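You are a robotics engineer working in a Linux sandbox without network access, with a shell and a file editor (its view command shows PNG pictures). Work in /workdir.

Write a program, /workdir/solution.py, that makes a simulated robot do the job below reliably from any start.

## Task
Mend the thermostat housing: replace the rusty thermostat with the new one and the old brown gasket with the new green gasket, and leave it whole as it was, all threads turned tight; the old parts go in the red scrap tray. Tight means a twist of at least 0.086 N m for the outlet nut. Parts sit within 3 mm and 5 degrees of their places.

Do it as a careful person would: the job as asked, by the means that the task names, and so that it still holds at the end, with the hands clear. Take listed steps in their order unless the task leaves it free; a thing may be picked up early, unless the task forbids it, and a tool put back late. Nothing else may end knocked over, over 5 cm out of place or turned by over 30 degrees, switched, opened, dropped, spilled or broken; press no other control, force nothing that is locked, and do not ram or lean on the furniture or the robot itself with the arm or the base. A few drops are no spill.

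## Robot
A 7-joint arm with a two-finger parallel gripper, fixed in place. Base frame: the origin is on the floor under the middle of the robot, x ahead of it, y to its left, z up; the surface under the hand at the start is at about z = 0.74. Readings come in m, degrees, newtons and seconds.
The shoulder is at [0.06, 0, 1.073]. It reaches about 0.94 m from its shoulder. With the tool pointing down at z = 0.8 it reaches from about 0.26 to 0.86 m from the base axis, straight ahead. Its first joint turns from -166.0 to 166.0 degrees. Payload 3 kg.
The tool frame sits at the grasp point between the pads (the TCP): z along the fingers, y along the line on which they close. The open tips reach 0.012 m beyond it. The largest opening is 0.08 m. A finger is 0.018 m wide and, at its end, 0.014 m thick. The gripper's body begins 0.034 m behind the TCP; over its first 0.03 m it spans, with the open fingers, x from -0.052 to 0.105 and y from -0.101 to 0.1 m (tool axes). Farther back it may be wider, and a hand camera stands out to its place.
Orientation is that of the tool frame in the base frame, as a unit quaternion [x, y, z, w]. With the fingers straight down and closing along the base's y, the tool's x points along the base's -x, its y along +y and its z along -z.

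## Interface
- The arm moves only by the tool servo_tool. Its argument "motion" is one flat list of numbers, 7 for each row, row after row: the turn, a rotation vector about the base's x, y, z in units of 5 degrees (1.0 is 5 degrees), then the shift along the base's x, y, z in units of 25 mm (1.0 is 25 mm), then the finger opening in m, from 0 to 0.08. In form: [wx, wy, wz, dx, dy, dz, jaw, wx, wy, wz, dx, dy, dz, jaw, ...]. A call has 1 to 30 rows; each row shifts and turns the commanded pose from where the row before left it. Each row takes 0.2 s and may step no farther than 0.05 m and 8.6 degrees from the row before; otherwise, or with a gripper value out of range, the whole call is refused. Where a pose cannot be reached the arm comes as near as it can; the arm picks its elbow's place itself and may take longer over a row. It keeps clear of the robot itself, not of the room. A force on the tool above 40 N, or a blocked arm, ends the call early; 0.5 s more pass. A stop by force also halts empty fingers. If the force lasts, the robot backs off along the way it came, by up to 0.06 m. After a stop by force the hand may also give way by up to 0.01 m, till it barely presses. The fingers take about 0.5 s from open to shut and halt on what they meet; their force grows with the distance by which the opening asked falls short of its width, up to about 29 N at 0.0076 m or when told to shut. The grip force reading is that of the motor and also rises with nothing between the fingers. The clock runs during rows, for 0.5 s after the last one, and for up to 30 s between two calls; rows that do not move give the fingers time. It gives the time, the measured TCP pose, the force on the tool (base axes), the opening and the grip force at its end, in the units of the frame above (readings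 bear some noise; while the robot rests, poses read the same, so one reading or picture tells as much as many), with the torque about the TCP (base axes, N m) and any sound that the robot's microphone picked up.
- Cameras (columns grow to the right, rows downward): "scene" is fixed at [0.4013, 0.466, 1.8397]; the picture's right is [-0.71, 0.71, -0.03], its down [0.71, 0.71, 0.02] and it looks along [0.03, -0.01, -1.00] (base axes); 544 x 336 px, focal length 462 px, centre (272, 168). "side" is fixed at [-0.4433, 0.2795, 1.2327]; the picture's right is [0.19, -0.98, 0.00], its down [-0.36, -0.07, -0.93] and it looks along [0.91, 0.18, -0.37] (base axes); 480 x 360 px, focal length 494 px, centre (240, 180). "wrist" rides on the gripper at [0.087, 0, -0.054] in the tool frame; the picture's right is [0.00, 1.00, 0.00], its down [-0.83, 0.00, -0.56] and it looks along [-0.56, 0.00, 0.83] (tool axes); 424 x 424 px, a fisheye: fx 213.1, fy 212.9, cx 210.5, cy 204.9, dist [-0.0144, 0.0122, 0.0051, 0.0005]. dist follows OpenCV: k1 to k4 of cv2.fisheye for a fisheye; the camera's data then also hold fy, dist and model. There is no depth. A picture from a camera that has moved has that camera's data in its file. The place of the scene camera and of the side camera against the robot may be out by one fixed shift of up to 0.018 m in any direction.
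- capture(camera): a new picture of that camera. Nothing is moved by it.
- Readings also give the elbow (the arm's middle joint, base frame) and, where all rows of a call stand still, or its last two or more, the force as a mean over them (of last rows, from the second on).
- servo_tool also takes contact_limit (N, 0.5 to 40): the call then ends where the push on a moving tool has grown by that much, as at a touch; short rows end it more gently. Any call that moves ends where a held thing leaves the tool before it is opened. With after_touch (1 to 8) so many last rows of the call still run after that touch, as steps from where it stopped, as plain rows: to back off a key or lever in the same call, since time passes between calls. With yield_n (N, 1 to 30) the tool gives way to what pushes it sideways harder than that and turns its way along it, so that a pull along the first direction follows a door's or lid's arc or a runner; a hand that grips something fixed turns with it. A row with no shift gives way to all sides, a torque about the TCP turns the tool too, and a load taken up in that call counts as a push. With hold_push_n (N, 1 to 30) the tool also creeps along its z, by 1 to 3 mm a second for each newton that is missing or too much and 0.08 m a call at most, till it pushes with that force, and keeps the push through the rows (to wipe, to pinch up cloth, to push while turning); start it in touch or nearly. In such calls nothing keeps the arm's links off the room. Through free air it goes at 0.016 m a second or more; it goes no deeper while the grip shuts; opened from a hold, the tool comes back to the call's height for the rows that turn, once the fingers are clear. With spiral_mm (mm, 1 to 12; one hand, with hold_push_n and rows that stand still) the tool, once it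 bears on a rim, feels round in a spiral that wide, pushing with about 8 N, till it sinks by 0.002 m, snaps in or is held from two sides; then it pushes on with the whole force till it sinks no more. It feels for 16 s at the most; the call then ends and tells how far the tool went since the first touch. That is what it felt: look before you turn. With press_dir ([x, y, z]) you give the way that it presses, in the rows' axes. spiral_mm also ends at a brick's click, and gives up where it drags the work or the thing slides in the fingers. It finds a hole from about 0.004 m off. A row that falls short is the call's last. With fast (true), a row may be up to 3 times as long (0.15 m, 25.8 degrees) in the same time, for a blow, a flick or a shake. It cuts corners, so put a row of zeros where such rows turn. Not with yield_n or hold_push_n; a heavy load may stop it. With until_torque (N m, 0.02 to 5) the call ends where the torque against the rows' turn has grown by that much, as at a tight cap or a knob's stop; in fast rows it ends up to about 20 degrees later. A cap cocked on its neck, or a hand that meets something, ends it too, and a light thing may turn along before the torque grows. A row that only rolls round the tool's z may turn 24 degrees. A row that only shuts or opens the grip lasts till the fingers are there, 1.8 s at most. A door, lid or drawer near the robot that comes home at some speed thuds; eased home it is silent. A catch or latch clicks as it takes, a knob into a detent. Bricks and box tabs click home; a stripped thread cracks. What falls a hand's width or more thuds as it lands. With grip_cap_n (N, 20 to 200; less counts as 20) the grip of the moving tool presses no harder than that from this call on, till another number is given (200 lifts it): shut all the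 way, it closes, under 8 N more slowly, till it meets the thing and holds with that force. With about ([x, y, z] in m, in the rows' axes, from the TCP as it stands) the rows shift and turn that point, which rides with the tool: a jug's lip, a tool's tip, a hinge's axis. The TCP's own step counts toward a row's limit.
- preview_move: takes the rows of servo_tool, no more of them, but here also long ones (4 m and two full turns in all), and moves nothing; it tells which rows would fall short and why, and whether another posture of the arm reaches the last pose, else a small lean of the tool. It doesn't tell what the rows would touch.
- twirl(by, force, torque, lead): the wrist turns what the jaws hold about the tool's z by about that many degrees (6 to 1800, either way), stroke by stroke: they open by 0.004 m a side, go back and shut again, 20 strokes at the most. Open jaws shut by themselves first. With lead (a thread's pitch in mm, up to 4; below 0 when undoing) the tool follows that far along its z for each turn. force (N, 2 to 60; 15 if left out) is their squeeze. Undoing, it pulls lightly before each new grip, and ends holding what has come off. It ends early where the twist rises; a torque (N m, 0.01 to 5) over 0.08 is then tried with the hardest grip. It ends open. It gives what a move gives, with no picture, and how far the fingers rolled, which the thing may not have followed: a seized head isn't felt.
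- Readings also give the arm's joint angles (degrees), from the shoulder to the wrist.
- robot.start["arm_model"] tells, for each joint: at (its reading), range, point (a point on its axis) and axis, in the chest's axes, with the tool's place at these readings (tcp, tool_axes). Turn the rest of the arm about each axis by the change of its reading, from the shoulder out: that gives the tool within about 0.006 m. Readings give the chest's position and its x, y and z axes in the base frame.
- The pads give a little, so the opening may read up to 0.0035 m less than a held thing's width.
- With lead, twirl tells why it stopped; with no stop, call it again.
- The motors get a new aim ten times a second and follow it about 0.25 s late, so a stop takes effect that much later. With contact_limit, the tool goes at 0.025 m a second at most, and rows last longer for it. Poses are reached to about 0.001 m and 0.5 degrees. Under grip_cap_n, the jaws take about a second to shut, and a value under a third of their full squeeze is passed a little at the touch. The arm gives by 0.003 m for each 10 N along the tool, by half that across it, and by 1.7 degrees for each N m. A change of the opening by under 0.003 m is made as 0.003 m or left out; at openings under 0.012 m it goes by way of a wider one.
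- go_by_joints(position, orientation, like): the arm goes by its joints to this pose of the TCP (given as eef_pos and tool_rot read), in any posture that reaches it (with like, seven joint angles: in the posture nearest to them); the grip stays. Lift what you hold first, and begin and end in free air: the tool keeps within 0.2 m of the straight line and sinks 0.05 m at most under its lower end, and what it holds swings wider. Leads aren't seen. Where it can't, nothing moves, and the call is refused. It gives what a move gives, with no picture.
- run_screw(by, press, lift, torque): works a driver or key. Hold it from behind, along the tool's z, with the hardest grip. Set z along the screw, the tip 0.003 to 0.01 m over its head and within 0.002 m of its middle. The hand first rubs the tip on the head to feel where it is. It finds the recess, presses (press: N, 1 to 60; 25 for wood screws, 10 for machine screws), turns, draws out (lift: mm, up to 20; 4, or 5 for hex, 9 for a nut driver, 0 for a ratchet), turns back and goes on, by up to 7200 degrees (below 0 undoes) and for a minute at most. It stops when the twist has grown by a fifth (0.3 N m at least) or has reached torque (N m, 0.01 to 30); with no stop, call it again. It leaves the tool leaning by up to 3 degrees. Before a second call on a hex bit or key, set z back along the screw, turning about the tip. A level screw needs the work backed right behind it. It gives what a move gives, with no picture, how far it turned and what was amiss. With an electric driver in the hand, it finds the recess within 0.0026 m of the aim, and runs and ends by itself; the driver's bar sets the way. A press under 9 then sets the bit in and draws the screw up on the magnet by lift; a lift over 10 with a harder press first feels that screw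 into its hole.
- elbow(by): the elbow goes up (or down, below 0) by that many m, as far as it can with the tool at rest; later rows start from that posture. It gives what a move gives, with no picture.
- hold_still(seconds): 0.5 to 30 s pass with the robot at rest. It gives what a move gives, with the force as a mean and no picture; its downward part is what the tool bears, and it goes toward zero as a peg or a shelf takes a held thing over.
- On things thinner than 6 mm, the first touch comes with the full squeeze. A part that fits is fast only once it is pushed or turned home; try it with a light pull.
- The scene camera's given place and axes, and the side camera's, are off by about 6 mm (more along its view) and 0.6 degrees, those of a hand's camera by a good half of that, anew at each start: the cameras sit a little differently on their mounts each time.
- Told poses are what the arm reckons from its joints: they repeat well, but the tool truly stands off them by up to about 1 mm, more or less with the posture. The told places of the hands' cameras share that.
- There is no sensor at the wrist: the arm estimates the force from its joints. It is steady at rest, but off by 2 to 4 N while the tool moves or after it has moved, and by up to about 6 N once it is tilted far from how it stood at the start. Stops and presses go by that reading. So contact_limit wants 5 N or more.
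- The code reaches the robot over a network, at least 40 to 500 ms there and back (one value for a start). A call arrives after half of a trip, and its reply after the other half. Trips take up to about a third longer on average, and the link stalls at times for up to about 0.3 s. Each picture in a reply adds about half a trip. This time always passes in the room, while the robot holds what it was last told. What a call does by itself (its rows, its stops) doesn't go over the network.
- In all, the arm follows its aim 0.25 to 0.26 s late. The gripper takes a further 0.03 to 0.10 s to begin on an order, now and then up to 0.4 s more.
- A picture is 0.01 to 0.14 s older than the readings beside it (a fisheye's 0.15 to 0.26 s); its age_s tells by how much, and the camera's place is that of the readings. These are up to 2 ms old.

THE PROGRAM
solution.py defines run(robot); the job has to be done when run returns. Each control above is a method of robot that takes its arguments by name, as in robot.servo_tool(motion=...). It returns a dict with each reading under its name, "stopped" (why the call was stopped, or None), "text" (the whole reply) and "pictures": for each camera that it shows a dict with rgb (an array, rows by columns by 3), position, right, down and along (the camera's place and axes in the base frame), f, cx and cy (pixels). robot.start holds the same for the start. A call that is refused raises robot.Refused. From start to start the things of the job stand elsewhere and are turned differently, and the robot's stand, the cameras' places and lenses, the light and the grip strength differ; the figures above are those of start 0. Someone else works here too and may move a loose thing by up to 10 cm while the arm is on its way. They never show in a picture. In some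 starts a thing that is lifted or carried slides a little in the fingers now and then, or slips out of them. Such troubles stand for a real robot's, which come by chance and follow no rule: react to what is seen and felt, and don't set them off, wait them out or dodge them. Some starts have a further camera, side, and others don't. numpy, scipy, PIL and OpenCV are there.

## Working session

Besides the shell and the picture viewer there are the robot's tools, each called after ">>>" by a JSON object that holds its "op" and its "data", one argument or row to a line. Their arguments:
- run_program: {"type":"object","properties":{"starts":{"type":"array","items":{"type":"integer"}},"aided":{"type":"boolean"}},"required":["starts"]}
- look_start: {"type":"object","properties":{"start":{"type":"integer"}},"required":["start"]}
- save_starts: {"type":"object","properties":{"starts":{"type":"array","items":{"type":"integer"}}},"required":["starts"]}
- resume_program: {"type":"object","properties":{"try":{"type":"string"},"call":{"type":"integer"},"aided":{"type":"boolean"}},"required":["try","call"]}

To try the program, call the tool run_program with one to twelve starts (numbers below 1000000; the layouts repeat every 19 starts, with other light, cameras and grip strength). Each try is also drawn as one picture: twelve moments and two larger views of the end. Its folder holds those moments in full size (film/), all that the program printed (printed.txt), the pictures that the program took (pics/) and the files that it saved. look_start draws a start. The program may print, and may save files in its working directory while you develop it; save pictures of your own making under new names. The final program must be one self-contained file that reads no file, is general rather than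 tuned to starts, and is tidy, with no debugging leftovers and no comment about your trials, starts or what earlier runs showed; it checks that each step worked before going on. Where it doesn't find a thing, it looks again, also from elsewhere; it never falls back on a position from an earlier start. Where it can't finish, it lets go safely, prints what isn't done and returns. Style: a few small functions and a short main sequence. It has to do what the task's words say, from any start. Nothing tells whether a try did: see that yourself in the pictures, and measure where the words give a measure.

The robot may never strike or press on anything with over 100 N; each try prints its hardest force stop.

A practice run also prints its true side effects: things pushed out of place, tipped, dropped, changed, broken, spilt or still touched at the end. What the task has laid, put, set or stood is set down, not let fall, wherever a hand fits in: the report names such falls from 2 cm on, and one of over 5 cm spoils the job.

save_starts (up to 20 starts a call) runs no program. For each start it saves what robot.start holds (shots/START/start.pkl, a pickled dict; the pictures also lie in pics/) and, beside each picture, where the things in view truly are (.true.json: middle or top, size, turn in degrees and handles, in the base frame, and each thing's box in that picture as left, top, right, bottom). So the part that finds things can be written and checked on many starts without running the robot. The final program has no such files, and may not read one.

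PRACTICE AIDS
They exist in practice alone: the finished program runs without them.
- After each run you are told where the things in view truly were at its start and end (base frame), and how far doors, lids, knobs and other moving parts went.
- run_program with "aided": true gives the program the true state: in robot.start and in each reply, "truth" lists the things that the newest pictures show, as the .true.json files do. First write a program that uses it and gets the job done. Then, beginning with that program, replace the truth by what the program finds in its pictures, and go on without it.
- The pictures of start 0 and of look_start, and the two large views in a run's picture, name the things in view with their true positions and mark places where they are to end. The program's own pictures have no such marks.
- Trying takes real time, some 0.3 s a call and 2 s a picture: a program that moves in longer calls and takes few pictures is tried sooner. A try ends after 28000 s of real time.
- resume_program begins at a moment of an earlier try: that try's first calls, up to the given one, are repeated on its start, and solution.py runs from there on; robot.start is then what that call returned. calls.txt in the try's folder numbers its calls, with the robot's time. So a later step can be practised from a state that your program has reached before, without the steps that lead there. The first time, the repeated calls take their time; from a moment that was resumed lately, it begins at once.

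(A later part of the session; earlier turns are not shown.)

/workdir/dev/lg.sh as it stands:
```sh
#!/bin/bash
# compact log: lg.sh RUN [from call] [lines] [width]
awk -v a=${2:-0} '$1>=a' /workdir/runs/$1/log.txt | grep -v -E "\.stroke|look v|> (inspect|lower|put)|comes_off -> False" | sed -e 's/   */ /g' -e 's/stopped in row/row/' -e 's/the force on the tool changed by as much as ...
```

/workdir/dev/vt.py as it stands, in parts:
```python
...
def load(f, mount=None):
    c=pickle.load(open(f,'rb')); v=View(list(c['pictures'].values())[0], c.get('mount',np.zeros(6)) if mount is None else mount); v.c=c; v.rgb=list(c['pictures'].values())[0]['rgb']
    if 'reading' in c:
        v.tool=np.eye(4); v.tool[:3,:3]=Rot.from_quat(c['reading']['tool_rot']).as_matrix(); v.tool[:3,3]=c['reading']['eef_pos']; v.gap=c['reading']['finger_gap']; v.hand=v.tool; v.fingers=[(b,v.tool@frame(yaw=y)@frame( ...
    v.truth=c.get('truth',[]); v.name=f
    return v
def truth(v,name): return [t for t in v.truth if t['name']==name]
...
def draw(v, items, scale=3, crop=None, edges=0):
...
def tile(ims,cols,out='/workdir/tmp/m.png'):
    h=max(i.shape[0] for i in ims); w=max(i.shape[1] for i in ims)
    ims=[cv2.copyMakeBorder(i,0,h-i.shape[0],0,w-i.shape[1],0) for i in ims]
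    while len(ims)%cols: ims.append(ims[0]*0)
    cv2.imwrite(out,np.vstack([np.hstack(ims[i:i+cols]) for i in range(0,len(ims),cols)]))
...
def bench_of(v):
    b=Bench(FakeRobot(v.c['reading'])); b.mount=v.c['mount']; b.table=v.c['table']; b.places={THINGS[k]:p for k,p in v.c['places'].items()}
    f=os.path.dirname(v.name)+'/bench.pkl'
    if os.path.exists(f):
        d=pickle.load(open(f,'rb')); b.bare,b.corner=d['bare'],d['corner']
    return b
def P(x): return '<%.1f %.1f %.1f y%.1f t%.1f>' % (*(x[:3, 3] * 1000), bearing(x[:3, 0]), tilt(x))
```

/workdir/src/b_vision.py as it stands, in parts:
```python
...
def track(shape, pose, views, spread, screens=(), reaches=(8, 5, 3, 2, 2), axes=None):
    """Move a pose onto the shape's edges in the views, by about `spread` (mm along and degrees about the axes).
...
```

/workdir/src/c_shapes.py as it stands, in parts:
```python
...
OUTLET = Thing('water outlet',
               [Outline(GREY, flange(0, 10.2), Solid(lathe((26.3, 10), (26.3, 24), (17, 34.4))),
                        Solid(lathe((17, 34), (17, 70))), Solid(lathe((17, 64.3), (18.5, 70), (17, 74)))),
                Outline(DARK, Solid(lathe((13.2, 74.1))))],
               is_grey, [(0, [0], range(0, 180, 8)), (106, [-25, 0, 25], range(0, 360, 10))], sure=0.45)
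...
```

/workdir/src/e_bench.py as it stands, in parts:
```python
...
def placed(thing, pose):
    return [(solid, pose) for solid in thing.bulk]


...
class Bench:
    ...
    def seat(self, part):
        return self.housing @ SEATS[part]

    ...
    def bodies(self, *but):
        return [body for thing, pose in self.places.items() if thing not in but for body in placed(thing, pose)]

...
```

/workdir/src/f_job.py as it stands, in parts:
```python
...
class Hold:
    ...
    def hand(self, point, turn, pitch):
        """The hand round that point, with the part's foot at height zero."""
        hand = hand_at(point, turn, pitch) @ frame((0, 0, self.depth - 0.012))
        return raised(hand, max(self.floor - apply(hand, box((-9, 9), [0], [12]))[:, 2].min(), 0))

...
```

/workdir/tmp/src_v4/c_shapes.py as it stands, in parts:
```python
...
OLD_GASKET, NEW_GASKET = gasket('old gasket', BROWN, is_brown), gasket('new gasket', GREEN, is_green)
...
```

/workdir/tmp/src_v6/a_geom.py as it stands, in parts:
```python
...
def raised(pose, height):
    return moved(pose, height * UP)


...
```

>>> {"op": "run_program", "data": {
  "starts": [34,35,36,37,38,39,40,41,42,43,44,45],
  "aided": true
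}}

```text
start 34: the program ran to its end; ended at 1651 s after 939 calls; force stops 0; side effects: none; picture: runs/033_start34/film.png
truly, at the start (base frame, m): new thermostat middle [0.41, 0.248, 0.765], turned -43.0 degrees; new green gasket middle [0.652, 0.23, 0.749], turned 118.0 degrees; water outlet middle [0.445, 0.516, 0.85], turned -45.0 degrees; outlet nut middle [0.409, 0.553, 0.829], turned -45.0 degrees; outlet nut middle [0.482, 0.479, 0.829], turned -45.0 degrees; old brown gasket middle [0.438, 0.509, 0.819], turned -45.0 degrees; red scrap tray inside top [0.24, 0.721, 0.744], turned -45.0 degrees; red scrap tray middle [0.24, 0.721, 0.755], turned -45.0 degrees
truly, at the end (base frame, m): new thermostat middle [0.445, 0.516, 0.805], turned -45.0 degrees; new green gasket middle [0.439, 0.508, 0.819], turned -45.0 degrees; water outlet middle [0.445, 0.516, 0.85], turned -45.0 degrees; outlet nut middle [0.409, 0.553, 0.829], turned 58.0 degrees; outlet nut middle [0.482, 0.479, 0.829], turned 1.0 degrees; rusty thermostat middle [0.286, 0.674, 0.769], turned 60.0 degrees; old brown gasket middle [0.208, 0.753, 0.753], turned 30.0 degrees; red scrap tray inside top [0.24, 0.721, 0.744], turned -45.0 degrees; red scrap tray middle [0.24, 0.721, 0.755], turned -45.0 degrees; leaflet middle [0.633, 0.698, 0.873], turned -34.0 degrees
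The thermostat and the gasket are replaced, both nuts are tight and the old parts lie in the tray.

start 35: the program ran to its end; ended at 1699 s after 1071 calls; force stops 0; side effects: none; picture: runs/033_start35/film.png
truly, at the start (base frame, m): new thermostat middle [0.598, 0.467, 0.765], turned -174.0 degrees; new green gasket middle [0.556, 0.195, 0.749], turned -55.0 degrees; water outlet middle [0.445, 0.516, 0.85], turned -45.0 degrees; outlet nut middle [0.409, 0.553, 0.829], turned -45.0 degrees; outlet nut middle [0.482, 0.479, 0.829], turned -45.0 degrees; rusty thermostat middle [0.445, 0.516, 0.805], turned -45.0 degrees; old brown gasket middle [0.438, 0.509, 0.819], turned -45.0 degrees; red scrap tray inside top [0.24, 0.721, 0.744], turned -45.0 degrees
truly, at the end (base frame, m): new thermostat middle [0.446, 0.516, 0.805], turned -45.0 degrees; new green gasket middle [0.439, 0.509, 0.819], turned -45.0 degrees; water outlet middle [0.445, 0.516, 0.85], turned -45.0 degrees; outlet nut middle [0.409, 0.553, 0.829], turned 71.0 degrees; outlet nut middle [0.482, 0.479, 0.829], turned 13.0 degrees; rusty thermostat middle [0.287, 0.677, 0.769], turned -120.0 degrees; old brown gasket middle [0.21, 0.753, 0.753], turned 30.0 degrees; red scrap tray inside top [0.24, 0.722, 0.744], turned -45.0 degrees; red scrap tray middle [0.24, 0.722, 0.755], turned -45.0 degrees; leaflet middle [0.632, 0.713, 0.873], turned -50.0 degrees
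The thermostat and the gasket are replaced, both nuts are tight and the old parts lie in the tray.

start 36: the program ran to its end; ended at 1401 s after 876 calls; force stops 0; side effects: none; picture: runs/033_start36/film.png
truly, at the start (base frame, m): new thermostat middle [0.386, 0.463, 0.765], turned -60.0 degrees; new green gasket middle [0.706, 0.55, 0.749], turned 7.0 degrees; water outlet middle [0.41, 0.622, 0.85], turned -45.0 degrees; outlet nut middle [0.373, 0.659, 0.829], turned -45.0 degrees; outlet nut middle [0.447, 0.585, 0.829], turned -45.0 degrees; old brown gasket middle [0.403, 0.615, 0.819], turned -45.0 degrees; red scrap tray inside top [0.205, 0.827, 0.744], turned -45.0 degrees; thermostat rest middle [0.516, 0.46, 0.756], turned -45.0 degrees
truly, at the end (base frame, m): new thermostat middle [0.41, 0.623, 0.805], turned -45.0 degrees; new green gasket middle [0.403, 0.614, 0.819], turned -45.0 degrees; water outlet middle [0.41, 0.622, 0.85], turned -45.0 degrees; outlet nut middle [0.373, 0.659, 0.829], turned 76.0 degrees; outlet nut middle [0.447, 0.585, 0.829], turned 18.0 degrees; rusty thermostat middle [0.278, 0.807, 0.769], turned -90.0 degrees; old brown gasket middle [0.206, 0.827, 0.753], turned 30.0 degrees; red scrap tray inside top [0.205, 0.827, 0.744], turned -45.0 degrees; red scrap tray middle [0.205, 0.827, 0.755], turned -45.0 degrees; leaflet middle [0.547, 0.887, 0.873], turned -64.0 degrees; thermostat rest middle [0.516, 0.46, 0.756], turned -45.0 degrees
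The thermostat and the gasket are replaced, both nuts are tight and the old parts lie in the tray.

start 37: the program ran to its end; ended at 1583 s after 867 calls; force stops 0; side effects: none; picture: runs/033_start37/film.png
truly, at the start (base frame, m): new thermostat middle [0.797, -0.265, 0.765], turned -141.0 degrees; new green gasket middle [0.51, -0.503, 0.749], turned 48.0 degrees; water outlet middle [0.63, -0.05, 0.85], turned -90.0 degrees; outlet nut middle [0.63, 0.002, 0.829], turned -90.0 degrees; outlet nut middle [0.63, -0.102, 0.829], turned -90.0 degrees; old brown gasket middle [0.619, -0.05, 0.819], turned -90.0 degrees; red scrap tray inside top [0.63, 0.24, 0.744], turned -90.0 degrees; red scrap tray middle [0.63, 0.24, 0.755], turned -90.0 degrees
truly, at the end (base frame, m): new thermostat middle [0.63, -0.05, 0.805], turned -90.0 degrees; new green gasket middle [0.619, -0.05, 0.819], turned -90.0 degrees; water outlet middle [0.629, -0.049, 0.85], turned -90.0 degrees; outlet nut middle [0.63, 0.002, 0.829], turned -34.0 degrees; outlet nut middle [0.63, -0.102, 0.829], turned -34.0 degrees; rusty thermostat middle [0.629, 0.306, 0.769], turned 180.0 degrees; old brown gasket middle [0.63, 0.196, 0.753], turned -150.0 degrees; red scrap tray inside top [0.63, 0.24, 0.744], turned -90.0 degrees; red scrap tray middle [0.63, 0.24, 0.755], turned -90.0 degrees; leaflet middle [0.922, 0.068, 0.873], turned -106.0 degrees
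The thermostat and the gasket are replaced, both nuts are tight and the old parts lie in the tray.

start 38: the program ran to its end; ended at 1050 s after 503 calls; force stops 0; side effects: none; picture: runs/033_start38/film.png
truly, at the start (base frame, m): new thermostat middle [0.335, 0.357, 0.765], turned 130.0 degrees; new green gasket middle [0.65, 0.204, 0.749], turned 30.0 degrees; water outlet middle [0.481, 0.481, 0.85], turned -45.0 degrees; outlet nut middle [0.444, 0.518, 0.829], turned -45.0 degrees; outlet nut middle [0.518, 0.444, 0.829], turned -45.0 degrees; old brown gasket middle [0.473, 0.473, 0.819], turned -45.0 degrees; red scrap tray inside top [0.276, 0.686, 0.744], turned -45.0 degrees; thermostat rest middle [0.587, 0.318, 0.756], turned -45.0 degrees
truly, at the end (base frame, m): new thermostat middle [0.353, 0.337, 0.763], turned 136.0 degrees; new green gasket middle [0.65, 0.204, 0.749], turned 30.0 degrees; water outlet middle [0.058, 0.481, 0.777], turned 29.0 degrees; outlet nut middle [0.198, 0.482, 0.746], turned 0.0 degrees; outlet nut middle [0.452, 0.226, 0.746], turned 0.0 degrees; rusty thermostat middle [0.323, 0.637, 0.769], turned -120.0 degrees; old brown gasket middle [0.245, 0.717, 0.753], turned -90.0 degrees; red scrap tray inside top [0.276, 0.686, 0.744], turned -45.0 degrees; thermostat rest middle [0.587, 0.318, 0.756], turned -45.0 degrees; leaflet middle [0.634, 0.681, 0.873], turned -33.0 degrees
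Stopped: the new thermostat lies where the hand cannot take it. Not done: fit the new thermostat; fit the new gasket; fit the water outlet; fit and tighten the left nut; fit and tighten the right nut; leave the old gasket in the tray; leave the rusty thermostat in the tray

start 39: the program ran to its end; ended at 1533 s after 913 calls; force stops 0; side effects: none; picture: runs/033_start39/film.png
truly, at the start (base frame, m): new thermostat middle [0.735, -0.228, 0.765], turned 168.0 degrees; new green gasket middle [0.562, -0.385, 0.749], turned -90.0 degrees; water outlet middle [0.63, -0.05, 0.85], turned -90.0 degrees; outlet nut middle [0.63, 0.002, 0.829], turned -90.0 degrees; outlet nut middle [0.63, -0.102, 0.829], turned -90.0 degrees; old brown gasket middle [0.62, -0.05, 0.819], turned -90.0 degrees; red scrap tray inside top [0.63, 0.24, 0.744], turned -90.0 degrees
truly, at the end (base frame, m): new thermostat middle [0.63, -0.05, 0.805], turned -90.0 degrees; new green gasket middle [0.619, -0.049, 0.819], turned -90.0 degrees; water outlet middle [0.629, -0.05, 0.85], turned -90.0 degrees; outlet nut middle [0.63, 0.002, 0.829], turned -36.0 degrees; outlet nut middle [0.63, -0.102, 0.829], turned -34.0 degrees; rusty thermostat middle [0.63, 0.195, 0.769], turned -150.0 degrees; old brown gasket middle [0.63, 0.284, 0.753], turned -121.0 degrees; red scrap tray inside top [0.63, 0.24, 0.744], turned -90.0 degrees; red scrap tray middle [0.63, 0.24, 0.755], turned -90.0 degrees; leaflet middle [0.872, 0.076, 0.873], turned -99.0 degrees
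The thermostat and the gasket are replaced, both nuts are tight and the old parts lie in the tray.

start 40: the program ran to its end; ended at 494 s after 252 calls; force stops 0; side effects: none; picture: runs/033_start40/film.png
truly, at the start (base frame, m): new thermostat middle [0.342, 0.596, 0.765], turned -6.0 degrees; new green gasket middle [0.572, 0.244, 0.749], turned -57.0 degrees; water outlet middle [0.481, 0.622, 0.85], turned -45.0 degrees; outlet nut middle [0.444, 0.659, 0.829], turned -45.0 degrees; outlet nut middle [0.518, 0.585, 0.829], turned -45.0 degrees; old brown gasket middle [0.473, 0.615, 0.819], turned -45.0 degrees; red scrap tray inside top [0.276, 0.827, 0.744], turned -45.0 degrees; thermostat rest middle [0.587, 0.46, 0.756], turned -45.0 degrees
truly, at the end (base frame, m): new thermostat middle [0.342, 0.596, 0.765], turned -6.0 degrees; new green gasket middle [0.572, 0.244, 0.749], turned -57.0 degrees; water outlet middle [0.481, 0.623, 0.85], turned -45.0 degrees; outlet nut middle [0.444, 0.659, 0.831], turned 155.0 degrees; outlet nut middle [0.518, 0.585, 0.829], turned -45.0 degrees; rusty thermostat middle [0.481, 0.622, 0.805], turned -45.0 degrees; old brown gasket middle [0.474, 0.615, 0.819], turned -45.0 degrees; red scrap tray inside top [0.276, 0.827, 0.744], turned -45.0 degrees; thermostat rest middle [0.587, 0.46, 0.756], turned -45.0 degrees; red scrap tray middle [0.276, 0.827, 0.755], turned -45.0 degrees; leaflet middle [0.769, 0.732, 0.873], turned -28.0 degrees
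Stopped: the fingers met something on their way to the left nut. Not done: take off the left nut; take off the right nut; take off the water outlet; take out the old gasket; take out the rusty thermostat; fit the new thermostat; fit the new gasket; fit the water outlet; fit and tighten the left nut; fit and tighten the right nut; leave the old gasket in the tray; leave the rusty thermostat in the tray

start 41: the program ran to its end; ended at 1409 s after 863 calls; force stops 0; side effects: none; picture: runs/033_start41/film.png
truly, at the start (base frame, m): new thermostat middle [0.489, 0.448, 0.765], turned 19.0 degrees; new green gasket middle [0.82, 0.154, 0.749], turned -150.0 degrees; water outlet middle [0.587, 0.516, 0.85], turned -45.0 degrees; outlet nut middle [0.55, 0.553, 0.829], turned -45.0 degrees; outlet nut middle [0.624, 0.479, 0.829], turned -45.0 degrees; old brown gasket middle [0.579, 0.509, 0.819], turned -45.0 degrees; red scrap tray inside top [0.382, 0.721, 0.744], turned -45.0 degrees
truly, at the end (base frame, m): new thermostat middle [0.586, 0.516, 0.805], turned 135.0 degrees; new green gasket middle [0.58, 0.508, 0.819], turned -45.0 degrees; water outlet middle [0.586, 0.516, 0.85], turned -45.0 degrees; outlet nut middle [0.55, 0.553, 0.829], turned 73.0 degrees; outlet nut middle [0.624, 0.479, 0.829], turned 14.0 degrees; rusty thermostat middle [0.428, 0.674, 0.769], turned -150.0 degrees; old brown gasket middle [0.367, 0.737, 0.753], turned 0.0 degrees; red scrap tray inside top [0.382, 0.721, 0.744], turned -45.0 degrees; red scrap tray middle [0.382, 0.721, 0.755], turned -45.0 degrees
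The thermostat and the gasket are replaced, both nuts are tight and the old parts lie in the tray.

start 42: the program ran to its end; ended at 1452 s after 849 calls; force stops 0; side effects: none; picture: runs/033_start42/film.png
truly, at the start (base frame, m): new thermostat middle [0.747, 0.337, 0.765], turned -12.0 degrees; new green gasket middle [0.651, 0.241, 0.749], turned -86.0 degrees; water outlet middle [0.445, 0.516, 0.85], turned -45.0 degrees; outlet nut middle [0.409, 0.553, 0.829], turned -45.0 degrees; outlet nut middle [0.482, 0.479, 0.829], turned -45.0 degrees; old brown gasket middle [0.438, 0.509, 0.819], turned -45.0 degrees; red scrap tray inside top [0.24, 0.721, 0.744], turned -45.0 degrees
truly, at the end (base frame, m): new thermostat middle [0.445, 0.516, 0.805], turned 135.0 degrees; new green gasket middle [0.438, 0.508, 0.819], turned -45.0 degrees; water outlet middle [0.445, 0.515, 0.85], turned -45.0 degrees; outlet nut middle [0.409, 0.553, 0.829], turned 67.0 degrees; outlet nut middle [0.482, 0.479, 0.829], turned 6.0 degrees; rusty thermostat middle [0.286, 0.676, 0.769], turned -119.0 degrees; old brown gasket middle [0.208, 0.754, 0.753], turned 30.0 degrees; red scrap tray inside top [0.241, 0.722, 0.744], turned -45.0 degrees; red scrap tray middle [0.241, 0.722, 0.755], turned -45.0 degrees
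The thermostat and the gasket are replaced, both nuts are tight and the old parts lie in the tray.

start 43: the program ran to its end; ended at 1422 s after 875 calls; force stops 0; side effects: none; picture: runs/033_start43/film.png
truly, at the start (base frame, m): new thermostat middle [0.546, 0.48, 0.765], turned 52.0 degrees; new green gasket middle [0.726, 0.389, 0.749], turned 180.0 degrees; water outlet middle [0.41, 0.552, 0.85], turned -45.0 degrees; outlet nut middle [0.373, 0.588, 0.829], turned -45.0 degrees; outlet nut middle [0.447, 0.515, 0.829], turned -45.0 degrees; old brown gasket middle [0.403, 0.544, 0.819], turned -45.0 degrees; red scrap tray inside top [0.205, 0.757, 0.744], turned -45.0 degrees
truly, at the end (base frame, m): new thermostat middle [0.41, 0.552, 0.805], turned 135.0 degrees; new green gasket middle [0.404, 0.544, 0.819], turned -45.0 degrees; water outlet middle [0.41, 0.551, 0.85], turned -45.0 degrees; outlet nut middle [0.373, 0.588, 0.829], turned 73.0 degrees; outlet nut middle [0.447, 0.515, 0.829], turned 14.0 degrees; rusty thermostat middle [0.252, 0.71, 0.769], turned -60.0 degrees; old brown gasket middle [0.174, 0.789, 0.753], turned 30.0 degrees; red scrap tray inside top [0.205, 0.757, 0.744], turned -45.0 degrees; red scrap tray middle [0.205, 0.757, 0.755], turned -45.0 degrees; leaflet middle [0.56, 0.757, 0.873], turned -29.0 degrees
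The thermostat and the gasket are replaced, both nuts are tight and the old parts lie in the tray.

start 44: the program ran to its end; ended at 1405 s after 856 calls; force stops 0; side effects: none; picture: runs/033_start44/film.png
truly, at the start (base frame, m): new thermostat middle [0.655, 0.535, 0.765], turned -138.0 degrees; new green gasket middle [0.578, 0.189, 0.749], turned 114.0 degrees; water outlet middle [0.445, 0.516, 0.85], turned -45.0 degrees; outlet nut middle [0.409, 0.553, 0.829], turned -45.0 degrees; outlet nut middle [0.482, 0.479, 0.829], turned -45.0 degrees; rusty thermostat middle [0.445, 0.516, 0.805], turned -45.0 degrees; old brown gasket middle [0.438, 0.509, 0.819], turned -45.0 degrees; red scrap tray inside top [0.24, 0.721, 0.744], turned -45.0 degrees
truly, at the end (base frame, m): new thermostat middle [0.446, 0.516, 0.805], turned -45.0 degrees; new green gasket middle [0.437, 0.509, 0.819], turned -45.0 degrees; water outlet middle [0.446, 0.516, 0.85], turned -45.0 degrees; outlet nut middle [0.409, 0.553, 0.829], turned 78.0 degrees; outlet nut middle [0.482, 0.479, 0.829], turned 18.0 degrees; rusty thermostat middle [0.286, 0.673, 0.769], turned -120.0 degrees; old brown gasket middle [0.209, 0.753, 0.753], turned 30.0 degrees; red scrap tray inside top [0.24, 0.721, 0.744], turned -45.0 degrees; red scrap tray middle [0.24, 0.721, 0.755], turned -45.0 degrees; leaflet middle [0.64, 0.812, 0.873], turned -47.0 degrees
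The thermostat and the gasket are replaced, both nuts are tight and the old parts lie in the tray.

start 45: the program ran to its end; ended at 1142 s after 559 calls; force stops 0; side effects: none; picture: runs/033_start45/film.png
truly, at the start (base frame, m): new thermostat middle [0.668, -0.318, 0.765], turned -96.0 degrees; new green gasket middle [0.673, -0.153, 0.749], turned 154.0 degrees; water outlet middle [0.58, 0.0, 0.85], turned -90.0 degrees; outlet nut middle [0.58, 0.052, 0.829], turned -90.0 degrees; outlet nut middle [0.58, -0.052, 0.829], turned -90.0 degrees; old brown gasket middle [0.569, 0.0, 0.819], turned -90.0 degrees; red scrap tray inside top [0.58, 0.29, 0.744], turned -90.0 degrees; thermostat rest middle [0.54, -0.19, 0.756], turned -90.0 degrees
truly, at the end (base frame, m): new thermostat middle [0.668, -0.318, 0.765], turned -96.0 degrees; new green gasket middle [0.673, -0.153, 0.749], turned 154.0 degrees; water outlet middle [0.499, -0.441, 0.78], turned -151.0 degrees; outlet nut middle [0.381, 0.34, 0.746], turned -31.0 degrees; outlet nut middle [0.419, -0.322, 0.746], turned -61.0 degrees; rusty thermostat middle [0.58, 0.0, 0.805], turned -90.0 degrees; old brown gasket middle [0.493, -0.438, 0.749], turned -124.0 degrees; red scrap tray inside top [0.58, 0.29, 0.744], turned -90.0 degrees; thermostat rest middle [0.54, -0.19, 0.756], turned -90.0 degrees; leaflet middle [0.875, -0.085, 0.873], turned -87.0 degrees
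Stopped: the old gasket was not found. Not done: take out the old gasket; take out the rusty thermostat; fit the new thermostat; fit the new gasket; fit the water outlet; fit and tighten the left nut; fit and tighten the right nut; leave the old gasket in the tray; leave the rusty thermostat in the tray
```

```bash
cd /workdir; echo == 38; n=$(grep "> fit " runs/033_start38/log.txt | head -1 | awk '{print $1}'); dev/lg.sh 033_start38 $n 30 200; echo == 40; awk '$1>=25' runs/033_start40/log.txt | sed -e 's/  */ /g' | cut -c1-190 | head -60
```

```text
== 38
 417 806.0 = sightings rusty_thermostat [v45 v46] <322.8 639.4 743.2 y60.3 t0.6> 0.06 -> [[0.7206 <322.9 638.5 743.0 y60.4 t1.6>] [0.6912 <322.9 638.6 743.0 y60.3 t1.6>] [0.6911 <322.9 638.5 743.0 y60
 417 806.0 = inspect -> <322.7 637.9 743.0 y60.4 t0.0> (0.9s)
 417 806.0 = scrap -> True (1.6s)
 417 806.0 > fit new_thermostat
 424 819.1 = sightings new_thermostat [v47 v48] <335.7 356.5 739.8 y129.7 t0.0> 0.06 -> [[0.4535 <264.9 338.1 749.8 y119.3 t60.1>] [0.4389 <264.9 338.1 749.8 y20.0 t60.0>] [0.3783 <313.0 351.5 778.3 y
 424 819.1 = sightings new_thermostat [v48] <335.7 356.5 739.8 y129.7 t0.0> 0.2 -> [[0.4529 <264.8 338.3 750.3 y121.3 t60.4>] [0.3732 <374.3 452.7 818.4 y-95.2 t131.9>] [0.3526 <411.5 489.9 749.6 y27.
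 430 836.2 = sightings new_thermostat [v49 v50] <264.8 338.3 750.3 y121.3 t60.4> 0.06 -> [[0.5048 <264.6 338.0 749.9 y121.6 t60.3>] [0.4748 <264.6 338.0 749.9 y121.7 t60.3>] [0.4633 <264.4 337.9 750.3
 430 836.2 = inspect -> <264.6 338.0 749.9 y121.6 t60.3> (10.0s)
 430 836.2 = plan_pick new_thermostat -> None (0.3s)
 430 836.2 = plan_pick new_thermostat -> [0.2987 <292.9 346.0 768.5 y-164.3 t135.0> 0.2041] (0.4s)
 430 836.2 > pick new_thermostat <292.9 346.0 768.5 y-164.3 t135.0> 
 444 857.4 in_hand match 0.44 wide 0.46 shift [0.3 0. 0. ] turn [0.1 0.6 0.1]
 446 863.8 stop: row 6: the held thing left the tool; the commanded pose is [0.3877, 0.3361, 0.8021] F [1.1, -2.4, 2.6] gap 0.0
 446 863.8 ! lower Mishap the part slipped out of the fingers
 446 863.8 ! put Mishap the part slipped out of the fingers
 446 863.8 ! fit Mishap the part slipped out of the fingers
 446 863.8 > recover 
 449 868.4 > search new_thermostat [0.3709 0.322 0.7747]
 458 885.9 = sightings new_thermostat [v52 v53 v54] -> [[0.5214 <379.2 343.3 778.3 y-76.7 t121.6>] [0.5214 <379.2 343.3 778.3 y-76.7 t121.6>] [0.5041 <564.6 295.7 776.3 y91.7 t133.6>] [0.4775 <331.0 3
 464 925.4 = sightings new_thermostat [v55 v56] <379.2 343.3 778.3 y-76.7 t121.6> 0.06 -> [[0.4339 <330.3 332.1 750.4 y14.3 t60.6>] [0.4339 <330.3 332.1 750.4 y14.3 t60.6>] [0.3617 <379.2 343.2 778.6 
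 464 925.4 = sightings new_thermostat [v56] <379.2 343.3 778.3 y-76.7 t121.6> 0.2 -> [[0.4227 <506.2 288.2 813.1 y-102.8 t132.0>] [0.4088 <402.0 414.2 763.7 y154.6 t61.1>] [0.4056 <379.1 343.3 778.3 y
 470 941.5 = sightings new_thermostat [v57 v58] <506.2 288.2 813.1 y-102.8 t132.0> 0.06 -> [[0.1179 <482.4 476.1 779.6 y135.0 t0.1>] [0.06255 <504.5 291.1 813.8 y-104.4 t131.7>]] (0.1s)
 470 941.5 = sightings new_thermostat [v58] <506.2 288.2 813.1 y-102.8 t132.0> 0.2 -> [[0.4835 <589.2 299.7 779.6 y137.7 t132.0>] [0.4157 <527.4 347.7 811.4 y31.7 t132.1>] [0.4104 <591.7 341.4 779.7 y
 476 956.9 = sightings new_thermostat [v59 v60] <589.2 299.7 779.6 y137.7 t132.0> 0.06 -> [[0.304 <585.3 299.5 780.0 y137.3 t128.6>] [0.2147 <605.3 314.5 782.4 y-133.9 t132.0>] [0.2133 <572.0 351.0 79
 476 956.9 = sightings new_thermostat [v60] <589.2 299.7 779.6 y137.7 t132.0> 0.2 -> [[0.3725 <496.1 410.5 798.0 y-5.1 t132.0>] [0.3524 <597.3 271.8 813.2 y-38.6 t132.5>] [0.3522 <596.9 271.2 813.4 y-
 482 976.7 = sightings new_thermostat [v61 v62] <564.6 295.7 776.3 y91.7 t133.6> 0.06 -> [[0.4452 <567.2 311.3 776.6 y108.1 t136.0>] [0.2924 <565.1 298.4 775.8 y93.9 t131.7>] [0.2858 <587.9 337.5 782.
 482 976.7 = sightings new_thermostat [v62] <564.6 295.7 776.3 y91.7 t133.6> 0.2 -> [[0.4181 <560.1 346.4 799.3 y108.1 t132.1>] [0.3612 <590.6 339.3 781.1 y123.7 t131.9>] [0.341 <590.4 338.8 781.0 y12
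 488 999.1 = sightings new_thermostat [v63 v64] <560.1 346.4 799.3 y108.1 t132.1> 0.06 -> [[0.3466 <569.0 322.8 811.2 y67.9 t138.9>] [0.3077 <540.2 288.8 813.4 y100.3 t128.4>] [0.2796 <586.6 336.4 812
 488 999.1 = sightings new_thermostat [v64] <560.1 346.4 799.3 y108.1 t132.1> 0.2 -> [[0.5339 <560.9 311.9 781.1 y-173.2 t132.0>] [0.3503 <564.5 322.5 811.8 y78.4 t132.3>] [0.31 <597.7 315.1 749.8 y45
 494 1018.7 = sightings new_thermostat [v65 v66] <560.9 311.9 781.1 y-173.2 t132.0> 0.06 -> [[0.4768 <566.7 314.5 777.3 y-174.8 t137.0>] [0.4541 <567.2 311.9 777.0 y111.2 t136.3>] [0.4349 <566.7 314.6
== 40
 25 46.9 look v7 <481.7 622.1 929.8 y29.8 t179.9> gap 0.03
 25 46.9 > calibrate [v4 v5 v6 v7 ..7]
 25 46.9 = calibrate -> <481.7 622.2 740.6 y44.9 t0.0> (1.1s)
 25 46.9 = sightings scrap_tray [v1 v2 v3] -> [[0.9 <276.7 827.3 740.6 y44.9 t0.0>] [0.8766 <276.8 827.2 740.6 y45.0 t0.0>] [0.8766 <276.8 827.2 740.6 y45.0 t0.0>] [0.4288 <261.9 842.3 740.6
 25 46.9 = sightings thermostat_rest [v1 v2 v3] -> [[0.9342 <587.3 459.3 740.6 y45.2 t0.0>] [0.9342 <587.3 459.3 740.6 y45.2 t0.0>] [0.9342 <587.3 459.3 740.6 y45.2 t0.0>] [0.9341 <587.3 459
 25 46.9 = sightings new_gasket [v1 v2 v3] -> [[0.9177 <581.6 249.8 739.7 y33.1 t0.6>] [0.9177 <581.6 249.8 739.7 y33.1 t0.6>]] (0.8s)
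 25 46.9 = sightings new_thermostat [v1 v2 v3] -> [[0.7694 <342.9 595.9 739.1 y-7.2 t0.4>] [0.7693 <342.9 595.8 739.1 y-7.3 t0.4>] [0.7673 <343.0 595.8 739.1 y172.0 t0.4>] [0.7673 <343.0 595
 25 46.9 = survey -> True (35.2s)
 25 46.9 > take_off_nut 1
 26 78.5 > inspect left_nut <445.0 659.0 823.6 y44.9 t0.0> 0.15
 30 88.8 look v8 <445.5 658.1 885.8 y149.7 t179.8> gap 0.0799
 34 99.0 look v9 <446.1 658.5 955.2 y29.4 t179.8> gap 0.0799
 34 99.0 = sightings left_nut [v8 v9] <445.0 659.0 823.6 y44.9 t0.0> 0.06 -> [[0.9479 <445.0 659.0 823.5 y43.5 t0.7>] [0.9179 <445.0 659.0 823.5 y43.5 t0.7>] [0.6636 <443.8 659.6 825.6 y43.9
 34 99.0 = inspect -> <445.0 659.0 823.5 y43.5 t0.0> (1.6s)
 34 99.0 = strokes_up 1 -> 0 (1.6s)
 34 99.0 > unscrew 1 0
 41 111.8 stop: stopped in row 6: the force on the tool changed by as much as was aske [0.4393, 0.6541, 0.8498] F [0.3, -0.8, 1.0] gap 0.0244
 41 111.8 ! unscrew Mishap the fingers met something on their way to the left nut
 41 111.8 ! take_off_nut Mishap the fingers met something on their way to the left nut
 41 111.8 > recover 
 43 114.7 > take_off_nut 1
 44 116.0 > inspect left_nut <445.0 659.0 823.5 y43.5 t0.0> 0.15
 47 122.5 look v10 <446.0 658.3 884.9 y149.6 t179.6> gap 0.0799
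 50 128.5 look v11 <375.3 536.4 865.1 y-90.5 t179.9> gap 0.0799
 50 128.5 = sightings left_nut [v10 v11] <445.0 659.0 823.5 y43.5 t0.0> 0.06 -> [[0.9426 <445.1 659.1 823.3 y42.7 t0.6>] [0.9144 <445.1 659.1 823.3 y42.7 t0.6>] [0.9097 <445.2 659.1 823.2 y4
 50 128.5 = inspect -> <445.1 659.0 823.3 y42.7 t0.0> (1.0s)
 50 128.5 = strokes_up 1 -> 0 (1.0s)
 50 128.5 > unscrew 1 0
 57 139.5 stop: stopped in row 5: the force on the tool changed by as much as was aske [0.4399, 0.6536, 0.8497] F [-0.4, -1.6, 1.8] gap 0.0237
 57 139.5 ! unscrew Mishap the fingers met something on their way to the left nut
 57 139.5 ! take_off_nut Mishap the fingers met something on their way to the left nut
 57 139.5 > recover 
 59 142.3 > take_off_nut 1
 60 143.5 > inspect left_nut <445.1 659.0 823.3 y42.7 t0.0> 0.15
 63 150.0 look v12 <445.7 658.9 884.9 y149.7 t179.6> gap 0.0799
 66 156.0 look v13 <375.2 537.9 865.2 y-90.2 t179.6> gap 0.0799
 66 156.0 = sightings left_nut [v12 v13] <445.1 659.0 823.3 y42.7 t0.0> 0.06 -> [[0.9441 <445.3 658.8 823.2 y43.6 t0.5>] [0.9154 <445.3 658.8 823.3 y43.6 t0.5>] [0.9149 <445.3 658.8 823.2 y4
 66 156.0 = inspect -> <445.3 658.8 823.2 y43.6 t0.0> (1.3s)
 66 156.0 = strokes_up 1 -> 0 (1.3s)
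 66 156.0 > unscrew 1 0
 73 167.3 stop: stopped in row 5: the force on the tool changed by as much as was aske [0.4401, 0.6534, 0.8497] F [-0.3, -1.5, 1.9] gap 0.0239
 73 167.3 ! unscrew Mishap the fingers met something on their way to the left nut
 73 167.3 ! take_off_nut Mishap the fingers met something on their way to the left nut
 73 167.3 > recover 
 75 170.1 > take_off_nut 1
 76 171.4 > inspect left_nut <445.3 658.8 823.2 y43.6 t0.0> 0.15
 79 178.0 look v14 <444.9 659.4 885.0 y149.4 t179.6> gap 0.0795
 82 183.9 look v15 <374.4 537.2 864.6 y-90.6 t179.7> gap 0.0795
 82 183.9 = sightings left_nut [v14 v15] <445.3 658.8 823.2 y43.6 t0.0> 0.06 -> [[0.954 <445.0 658.9 823.3 y43.8 t0.3>] [0.9242 <445.0 658.9 823.3 y44.2 t0.3>] [0.8937 <444.9 658.9 823.3 y94
 82 183.9 = inspect -> <445.0 658.9 823.3 y43.8 t0.0> (1.1s)
 82 183.9 = strokes_up 1 -> 0 (1.1s)
 82 183.9 > unscrew 1 0
 93 200.0 force: [0.4501, 0.6575, 0.842] [14.7, 3.3, -0.2]
 93 200.0 .stroke 0 [0.0125] e0 [ 0.3 -0.1 -0.2] e1 [ 6.6 -1.9 0.3] gap 0.0125 F [14.7, 3.3, -0.2] J7 -78.3
 95 204.3 .stroke 1 [0.0125] e0 [ 0.5 -0.5 0.4] e1 [ 7.2 -2.1 1.2] gap 0.0125 F [13.6, -3.1, 0.4] J7 -78.3
 97 208.4 .stroke 2 [0.0125] e0 [ 0.4 -0.2 0.3] e1 [ 6.5 -2. 1.1] gap 0.0125 F [12.7, -4.5, 2.9] J7 -78.7
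 99 212.4 force: [0.4507, 0.6573, 0.8434] [14.6, -2.0, 2.2]
 99 212.4 .stroke 3 [0.0125] e0 [0.6 0.6 0.1] e1 [ 7.2 -2.1 1. ] gap 0.0125 F [14.6, -2.0, 2.2] J7 -78.5
 101 216.5 .stroke 4 [0.0125] e0 [ 0.5 0.2 -0.1] e1 [ 6.3 -2. 1.2] gap 0.0125 F [13.8, 0.4, -0.2] J7 -78.5
 103 220.7 force: [0.4498, 0.6573, 0.8438] [14.7, 0.5, 1.1]
```

```bash
cd /workdir && echo == 45; n=$(grep "> take_off_outlet" runs/033_start45/log.txt | head -1 | awk '{print $1}'); awk -v a=$n '$1>=a' runs/033_start45/log.txt | sed -e 's/  */ /g' | cut -c1-190 | head -60
```

```text
== 45
 259 474.9 look v17 <419.6 -319.6 835.1 y168.5 t179.8> gap 0.0798
 259 474.9 = sightings right_nut [v16 v17] <419.2 -319.4 740.6 y89.9 t0.2> 0.06 -> [[0.9671 <419.3 -320.0 740.5 y88.3 t0.3>] [0.9372 <419.3 -320.0 740.5 y88.3 t0.4>] [0.9267 <419.3 -320.0 74
 259 474.9 = inspect -> <419.2 -320.0 739.9 y88.3 t0.0> (0.4s)
 259 474.9 = strokes_up -1 -> None (0.4s)
 259 474.9 = take_off_nut -> True (0.4s)
 259 474.9 > take_off_outlet 
 260 476.4 > inspect water_outlet <579.1 0.6 812.9 y-0.0 t0.0> 0.15
 263 482.8 look v18 <578.8 0.0 917.3 y-149.7 t179.8> gap 0.0798
 266 488.0 look v19 <578.7 -0.2 917.0 y120.4 t179.8> gap 0.0798
 266 488.0 = sightings water_outlet [v18 v19] <579.1 0.6 812.9 y-0.0 t0.0> 0.06 -> [[0.6125 <579.0 1.1 812.9 y0.6 t0.3>] [0.5825 <579.0 1.1 812.9 y0.6 t0.3>] [0.1898 <578.7 7.8 813.4 y78.7 t
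 266 488.0 = inspect -> <579.1 1.0 812.9 y0.6 t0.0> (1.8s)
 266 488.0 = plan_pick water_outlet -> [0.01482 <579.1 1.0 869.9 y-179.4 t180.0> 0.005907] (0.0s)
 266 488.0 > pick water_outlet <579.1 1.0 869.9 y-179.4 t180.0> 
 277 505.0 look v20 <578.6 1.5 869.7 y-179.5 t179.9> gap 0.0338
 277 505.0 in_hand match 0.56 shift [-0.4 0.5 0.5] turn [0. 0.2 0.2]
 277 505.0 > shed old_gasket
 283 551.9 look v21 <578.3 1.3 912.4 y-179.5 t179.9> gap 0.0338
 283 551.9 > put 0.012
 283 551.9 > lower 
 286 559.9 look v22 <497.6 -440.6 825.7 y-120.4 t179.7> gap 0.0338
 286 559.9 in_hand match 0.24 wide 0.83 shift [ 0.3 0.1 19.2] turn [-0.1 -0.3 0.4]
 289 568.1 look v23 <498.1 -438.8 845.5 y120.0 t179.8> gap 0.0338
 289 568.1 in_hand match 0.76 shift [-0.3 0.4 1.3] turn [ 0.1 -0. -0. ]
 294 575.8 stop: stopped in row 7: the force on the tool changed by as much as was aske [0.4989, -0.4395, 0.8196] F [1.3, -0.3, 1.3] gap 0.0338
 294 575.8 = lower -> 0.001876 (3.0s)
 296 578.3 > take_off_outlet 
 297 579.4 > inspect water_outlet <499.9 -439.9 741.9 y-60.5 t0.1> 0.15
 300 582.2 look v24 <499.4 -439.6 846.0 y105.3 t179.6> gap 0.0798
 303 587.4 look v25 <499.2 -439.5 845.9 y-164.8 t179.6> gap 0.0798
 303 587.4 = sightings water_outlet [v24 v25] <499.9 -439.9 741.9 y-60.5 t0.1> 0.06 -> [[0.7351 <499.0 -439.6 743.3 y-59.6 t0.1>] [0.706 <499.1 -439.6 743.3 y-59.6 t0.2>] [0.706 <499.1 -439.
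 303 587.4 = inspect -> <499.0 -439.7 743.3 y-59.6 t0.0> (1.7s)
 303 587.4 = take_off_outlet -> True (1.7s)
 303 587.4 > scrap old_gasket
 304 590.2 > inspect scrap_tray <578.6 288.8 739.9 y0.1 t0.0> 0.15
 308 601.1 look v26 <576.9 289.2 835.0 y-91.0 t179.6> gap 0.0798
 311 606.2 look v27 <577.0 289.4 835.0 y179.4 t179.6> gap 0.0798
 311 606.2 = sightings scrap_tray [v26 v27] <578.6 288.8 739.9 y0.1 t0.0> 0.06 -> [[0.8072 <578.9 291.4 739.9 y0.2 t0.0>] [0.7772 <578.9 291.4 739.9 y0.2 t0.0>] [0.4462 <579.0 265.9 739.9 y0
 311 606.2 = inspect -> <578.9 291.4 739.9 y0.2 t0.0> (0.9s)
 312 608.0 > inspect old_gasket <579.1 0.6 809.9 y-0.0 t0.0> 0.15
 315 614.0 look v28 <566.1 1.2 877.3 y-180.0 t179.6> gap 0.0798
 318 622.0 look v29 <566.6 1.4 877.6 y0.2 t179.7> gap 0.0798
 318 622.0 = sightings old_gasket [v28 v29] <579.1 0.6 809.9 y-0.0 t0.0> 0.06 -> [[0.3181 <580.0 0.8 807.1 y1.0 t3.0>] [0.2881 <580.0 0.8 807.1 y1.0 t3.0>] [0.1299 <598.1 -10.6 810.9 y55.1 t
 318 622.0 = inspect -> <580.5 0.7 807.1 y1.0 t0.0> (2.3s)
 318 622.0 = plan_pick old_gasket -> [0.2531 <524.9 -0.3 823.6 y-89.0 t180.0> 0.01651] (1.7s)
 318 622.0 > pick old_gasket <524.9 -0.3 823.6 y-89.0 t180.0> 
 327 639.8 ! pick Mishap the fingers missed the old gasket
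 327 639.8 ! scrap Mishap the fingers missed the old gasket
 327 639.8 > recover 
 329 642.8 > scrap old_gasket
 330 644.1 > inspect scrap_tray <578.9 291.4 739.9 y0.2 t0.0> 0.15
 333 650.2 look v30 <579.0 290.6 835.0 y-60.7 t179.8> gap 0.0801
 336 655.3 look v31 <579.2 290.9 835.7 y29.4 t179.8> gap 0.0801
 336 655.3 = sightings scrap_tray [v30 v31] <578.9 291.4 739.9 y0.2 t0.0> 0.06 -> [[0.7831 <578.8 290.9 739.9 y0.3 t0.0>] [0.753 <578.8 290.9 739.9 y0.3 t0.0>] [0.5041 <578.7 303.8 739.9 y0.
 336 655.3 = inspect -> <578.8 290.9 739.9 y0.3 t0.0> (0.7s)
 337 656.9 > inspect old_gasket <580.5 0.7 807.1 y1.0 t0.0> 0.15
 340 662.8 look v32 <570.2 -0.1 905.1 y0.2 t179.8> gap 0.0801
 343 669.9 look v33 <489.6 -0.6 874.6 y-149.7 t179.9> gap 0.0801
 343 669.9 = sightings old_gasket [v32 v33] <580.5 0.7 807.1 y1.0 t0.0> 0.06 -> [[0.3408 <580.0 1.0 806.8 y1.8 t2.1>] [0.3124 <580.0 0.9 806.9 y1.8 t2.1>] [0.2138 <592.4 19.5 809.1 y-53.6 t5
 343 669.9 = inspect -> <580.3 0.9 806.8 y1.8 t0.0> (2.1s)
 343 669.9 = plan_pick old_gasket -> [0.3463 <524.7 -0.9 823.3 y91.8 t180.0> 0.02831] (3.8s)
```

```bash
cd /workdir && cat > tmp/q1.py <<'E'
exec(open('/workdir/dev/vt.py').read())
ims=[]
v=load('runs/033_start45/v21.pkl'); be=bench_of(v); seat=be.seat(OLD_GASKET); grip=v.c['load'][1]
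screens=be.bodies(OLD_GASKET,OUTLET)+placed(OUTLET,v.hand@grip)
for z in (0,0.042):
    m,p=track(OLD_GASKET.shape,raised(seat,z),[v],[1]*6,screens,(4,2,2)); print(z,m,P(p))
print(truth(v,'old brown gasket'),truth(v,'water outlet'))
ims.append(draw(v,[],1.3))
for i in (22,24,25,28,29): ims.append(draw(load(f'runs/033_start45/v{i}.pkl'),[],1.3))
tile(ims,3)
E
python tmp/q1.py; cat tmp/j.py; python tmp/j.py 033_start40 30 4 | head -24;  awk '$1>=103' runs/033_start40/log.txt | grep -v -E "look|sightings|inspect|strokes_up|recover|take_off" | sed -e 's/  */ /g' | cut -c1-170 | head -30
```

```text
0 0.24547115646450646 <579.5 0.5 810.0 y0.6 t0.5>
0.042 0.0634029966496748 <579.5 0.6 851.9 y-0.8 t0.1>
[{'name': 'old brown gasket', 'centre': [0.57, 0.001, 0.841], 'size': [0.128, 0.093, 0.018], 'yaw': -90.0, 'tilt': 0, 'foot_top_z': [0.832, 0.85]}] [{'name': 'water outlet', 'centre': [0.579, 0.001, 0.872], 'size': [0.128, 0.072, 0.074], 'yaw': -90.0, 'tilt': 0, 'foot_top_z': [0.835, 0.909]}]
import pickle,glob,sys
run=sys.argv[1]; a=int(sys.argv[2]) if len(sys.argv)>2 else 0
vs=sorted((pickle.load(open(f,'rb')) for f in glob.glob(f'runs/{run}/v*.pkl')),key=lambda v:v['call'])
for v in vs[::int(sys.argv[3]) if len(sys.argv)>3 else 1]:
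    if v['call']>=a: print(v['call'],v['reading']['eef_pos'],v['reading']['joint angles'],v['reading']['elbow'])
30 [0.4455, 0.6581, 0.8858] [51.9, 52.1, 11.9, 67.3, -10.4, 61.7, 94.5] [0.2309, 0.2459, 1.204]
63 [0.4457, 0.6589, 0.8849] [50.7, 52.3, 13.8, 67.4, -12.0, 61.3, 95.2] [0.234, 0.2442, 1.203]
131 [0.4456, 0.6585, 0.8687] [50.6, 54.3, 14.1, 66.2, -12.8, 61.6, 94.8] [0.237, 0.247, 1.1918]
163 [0.4459, 0.6587, 0.8865] [49.7, 52.6, 15.5, 67.0, -13.9, 62.0, 96.1] [0.2368, 0.242, 1.2021]
195 [0.4443, 0.6588, 0.8878] [48.5, 52.5, 17.4, 67.3, -15.5, 62.2, 96.6] [0.2388, 0.2401, 1.2031]
227 [0.4449, 0.6589, 0.8865] [46.8, 53.3, 20.3, 66.9, -18.3, 62.7, 97.9] [0.2441, 0.238, 1.1999]
 103 220.7 force: [0.4498, 0.6573, 0.8438] [14.7, 0.5, 1.1]
 103 220.7 .stroke 5 [0.0125] e0 [0.3 0.2 0.3] e1 [ 6.3 -2.1 1. ] gap 0.0125 F [14.7, 0.5, 1.1] J7 -78.8
 105 224.7 .stroke 6 [0.0125] e0 [0.4 0.2 0.2] e1 [ 6.9 -1.9 1.2] gap 0.0125 F [13.9, -0.8, 3.4] J7 -78.7
 107 228.8 force: [0.4502, 0.6574, 0.8433] [15.4, 0.4, 0.1]
 107 228.8 .stroke 7 [0.0127] e0 [ 0.8 -0.9 0. ] e1 [ 6.7 -2. 0.1] gap 0.0127 F [15.4, 0.4, 0.1] J7 -78.8
 109 232.9 force: [0.4496, 0.6574, 0.8451] [15.4, 2.5, 2.4]
 109 232.9 .stroke 8 [0.0123] e0 [-0. 1.7 0.5] e1 [ 6.1 -2. 1.7] gap 0.0123 F [15.4, 2.5, 2.4] J7 -78.7
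 111 237.0 force: [0.4491, 0.6577, 0.8433] [18.0, 0.5, 1.4]
 111 237.0 .stroke 9 [0.0127] e0 [ 1.3 -1.1 0.1] e1 [ 5.6 -1.7 -0.3] gap 0.0127 F [18.0, 0.5, 1.4] J7 -78.8
 113 241.2 force: [0.4487, 0.6578, 0.8434] [15.4, -1.1, 0.2]
 113 241.2 .stroke 10 [0.0126] e0 [ 0.6 -0.6 -0.3] e1 [ 5.2 -1.6 -0.4] gap 0.0126 F [15.4, -1.1, 0.2] J7 -78.9
 115 245.3 force: [0.4496, 0.6574, 0.8456] [15.7, -3.2, 6.5]
 115 245.3 .stroke 11 [0.0123] e0 [-0.6 1.7 1.1] e1 [ 6.1 -2. 1.6] gap 0.0123 F [15.7, -3.2, 6.5] J7 -78.7
 117 249.4 force: [0.4485, 0.6577, 0.8438] [16.0, -0.1, -0.2]
 117 249.4 .stroke 12 [0.0125] e0 [ 0.4 -1.4 -0.8] e1 [ 5. -1.7 -0.4] gap 0.0125 F [16.0, -0.1, -0.2] J7 -79.5
 119 253.6 .stroke 13 [0.0122] e0 [-0.1 1.5 1. ] e1 [ 5.2 -1.6 1.6] gap 0.0122 F [13.9, 1.3, 3.6] J7 -78.6
 121 258.0 force: [0.4488, 0.658, 0.8455] [15.4, 2.2, 2.3]
 121 258.0 .stroke 14 [0.0125] e0 [0.1 0.6 0.5] e1 [ 5.3 -1.4 0.8] gap 0.0125 F [15.4, 2.2, 2.3] J7 -79.1
 123 262.2 force: [0.4482, 0.6579, 0.8439] [18.7, 3.2, 1.1]
 123 262.2 .stroke 15 [0.0125] e0 [ 0.1 -0.2 -0.2] e1 [ 4.7 -1.5 -1. ] gap 0.0125 F [18.7, 3.2, 1.1] J7 -79.1
 125 266.5 stop: stopped in row 5: the held thing left the tool; the commanded pose is [0.4537, 0.6487, 0.8453] F [0.3, -1.5, 1.0] gap 0.0
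 125 266.5 ! unscrew Mishap stopped in row 5: the held thing left the tool; the commanded pose is now the measured one
 134 287.6 > unscrew 1 8
 141 299.4 stop: stopped in row 4: the force on the tool changed by as much as was aske [0.4406, 0.6535, 0.8517] F [0.2, -0.4, 1.1] gap 0.0237
 141 299.4 ! unscrew Mishap the fingers met something on their way to the left nut
 150 316.1 > unscrew 1 0
 157 327.0 stop: stopped in row 5: the force on the tool changed by as much as was aske [0.4396, 0.6541, 0.8516] F [0.2, -0.3, 1.2] gap 0.0235
 157 327.0 ! unscrew Mishap the fingers met something on their way to the left nut
 166 342.6 > unscrew 1 8
 173 353.9 stop: stopped in row 5: the force on the tool changed by as much as was aske [0.4397, 0.6538, 0.8517] F [0.0, -0.3, 1.1] gap 0.0238
```

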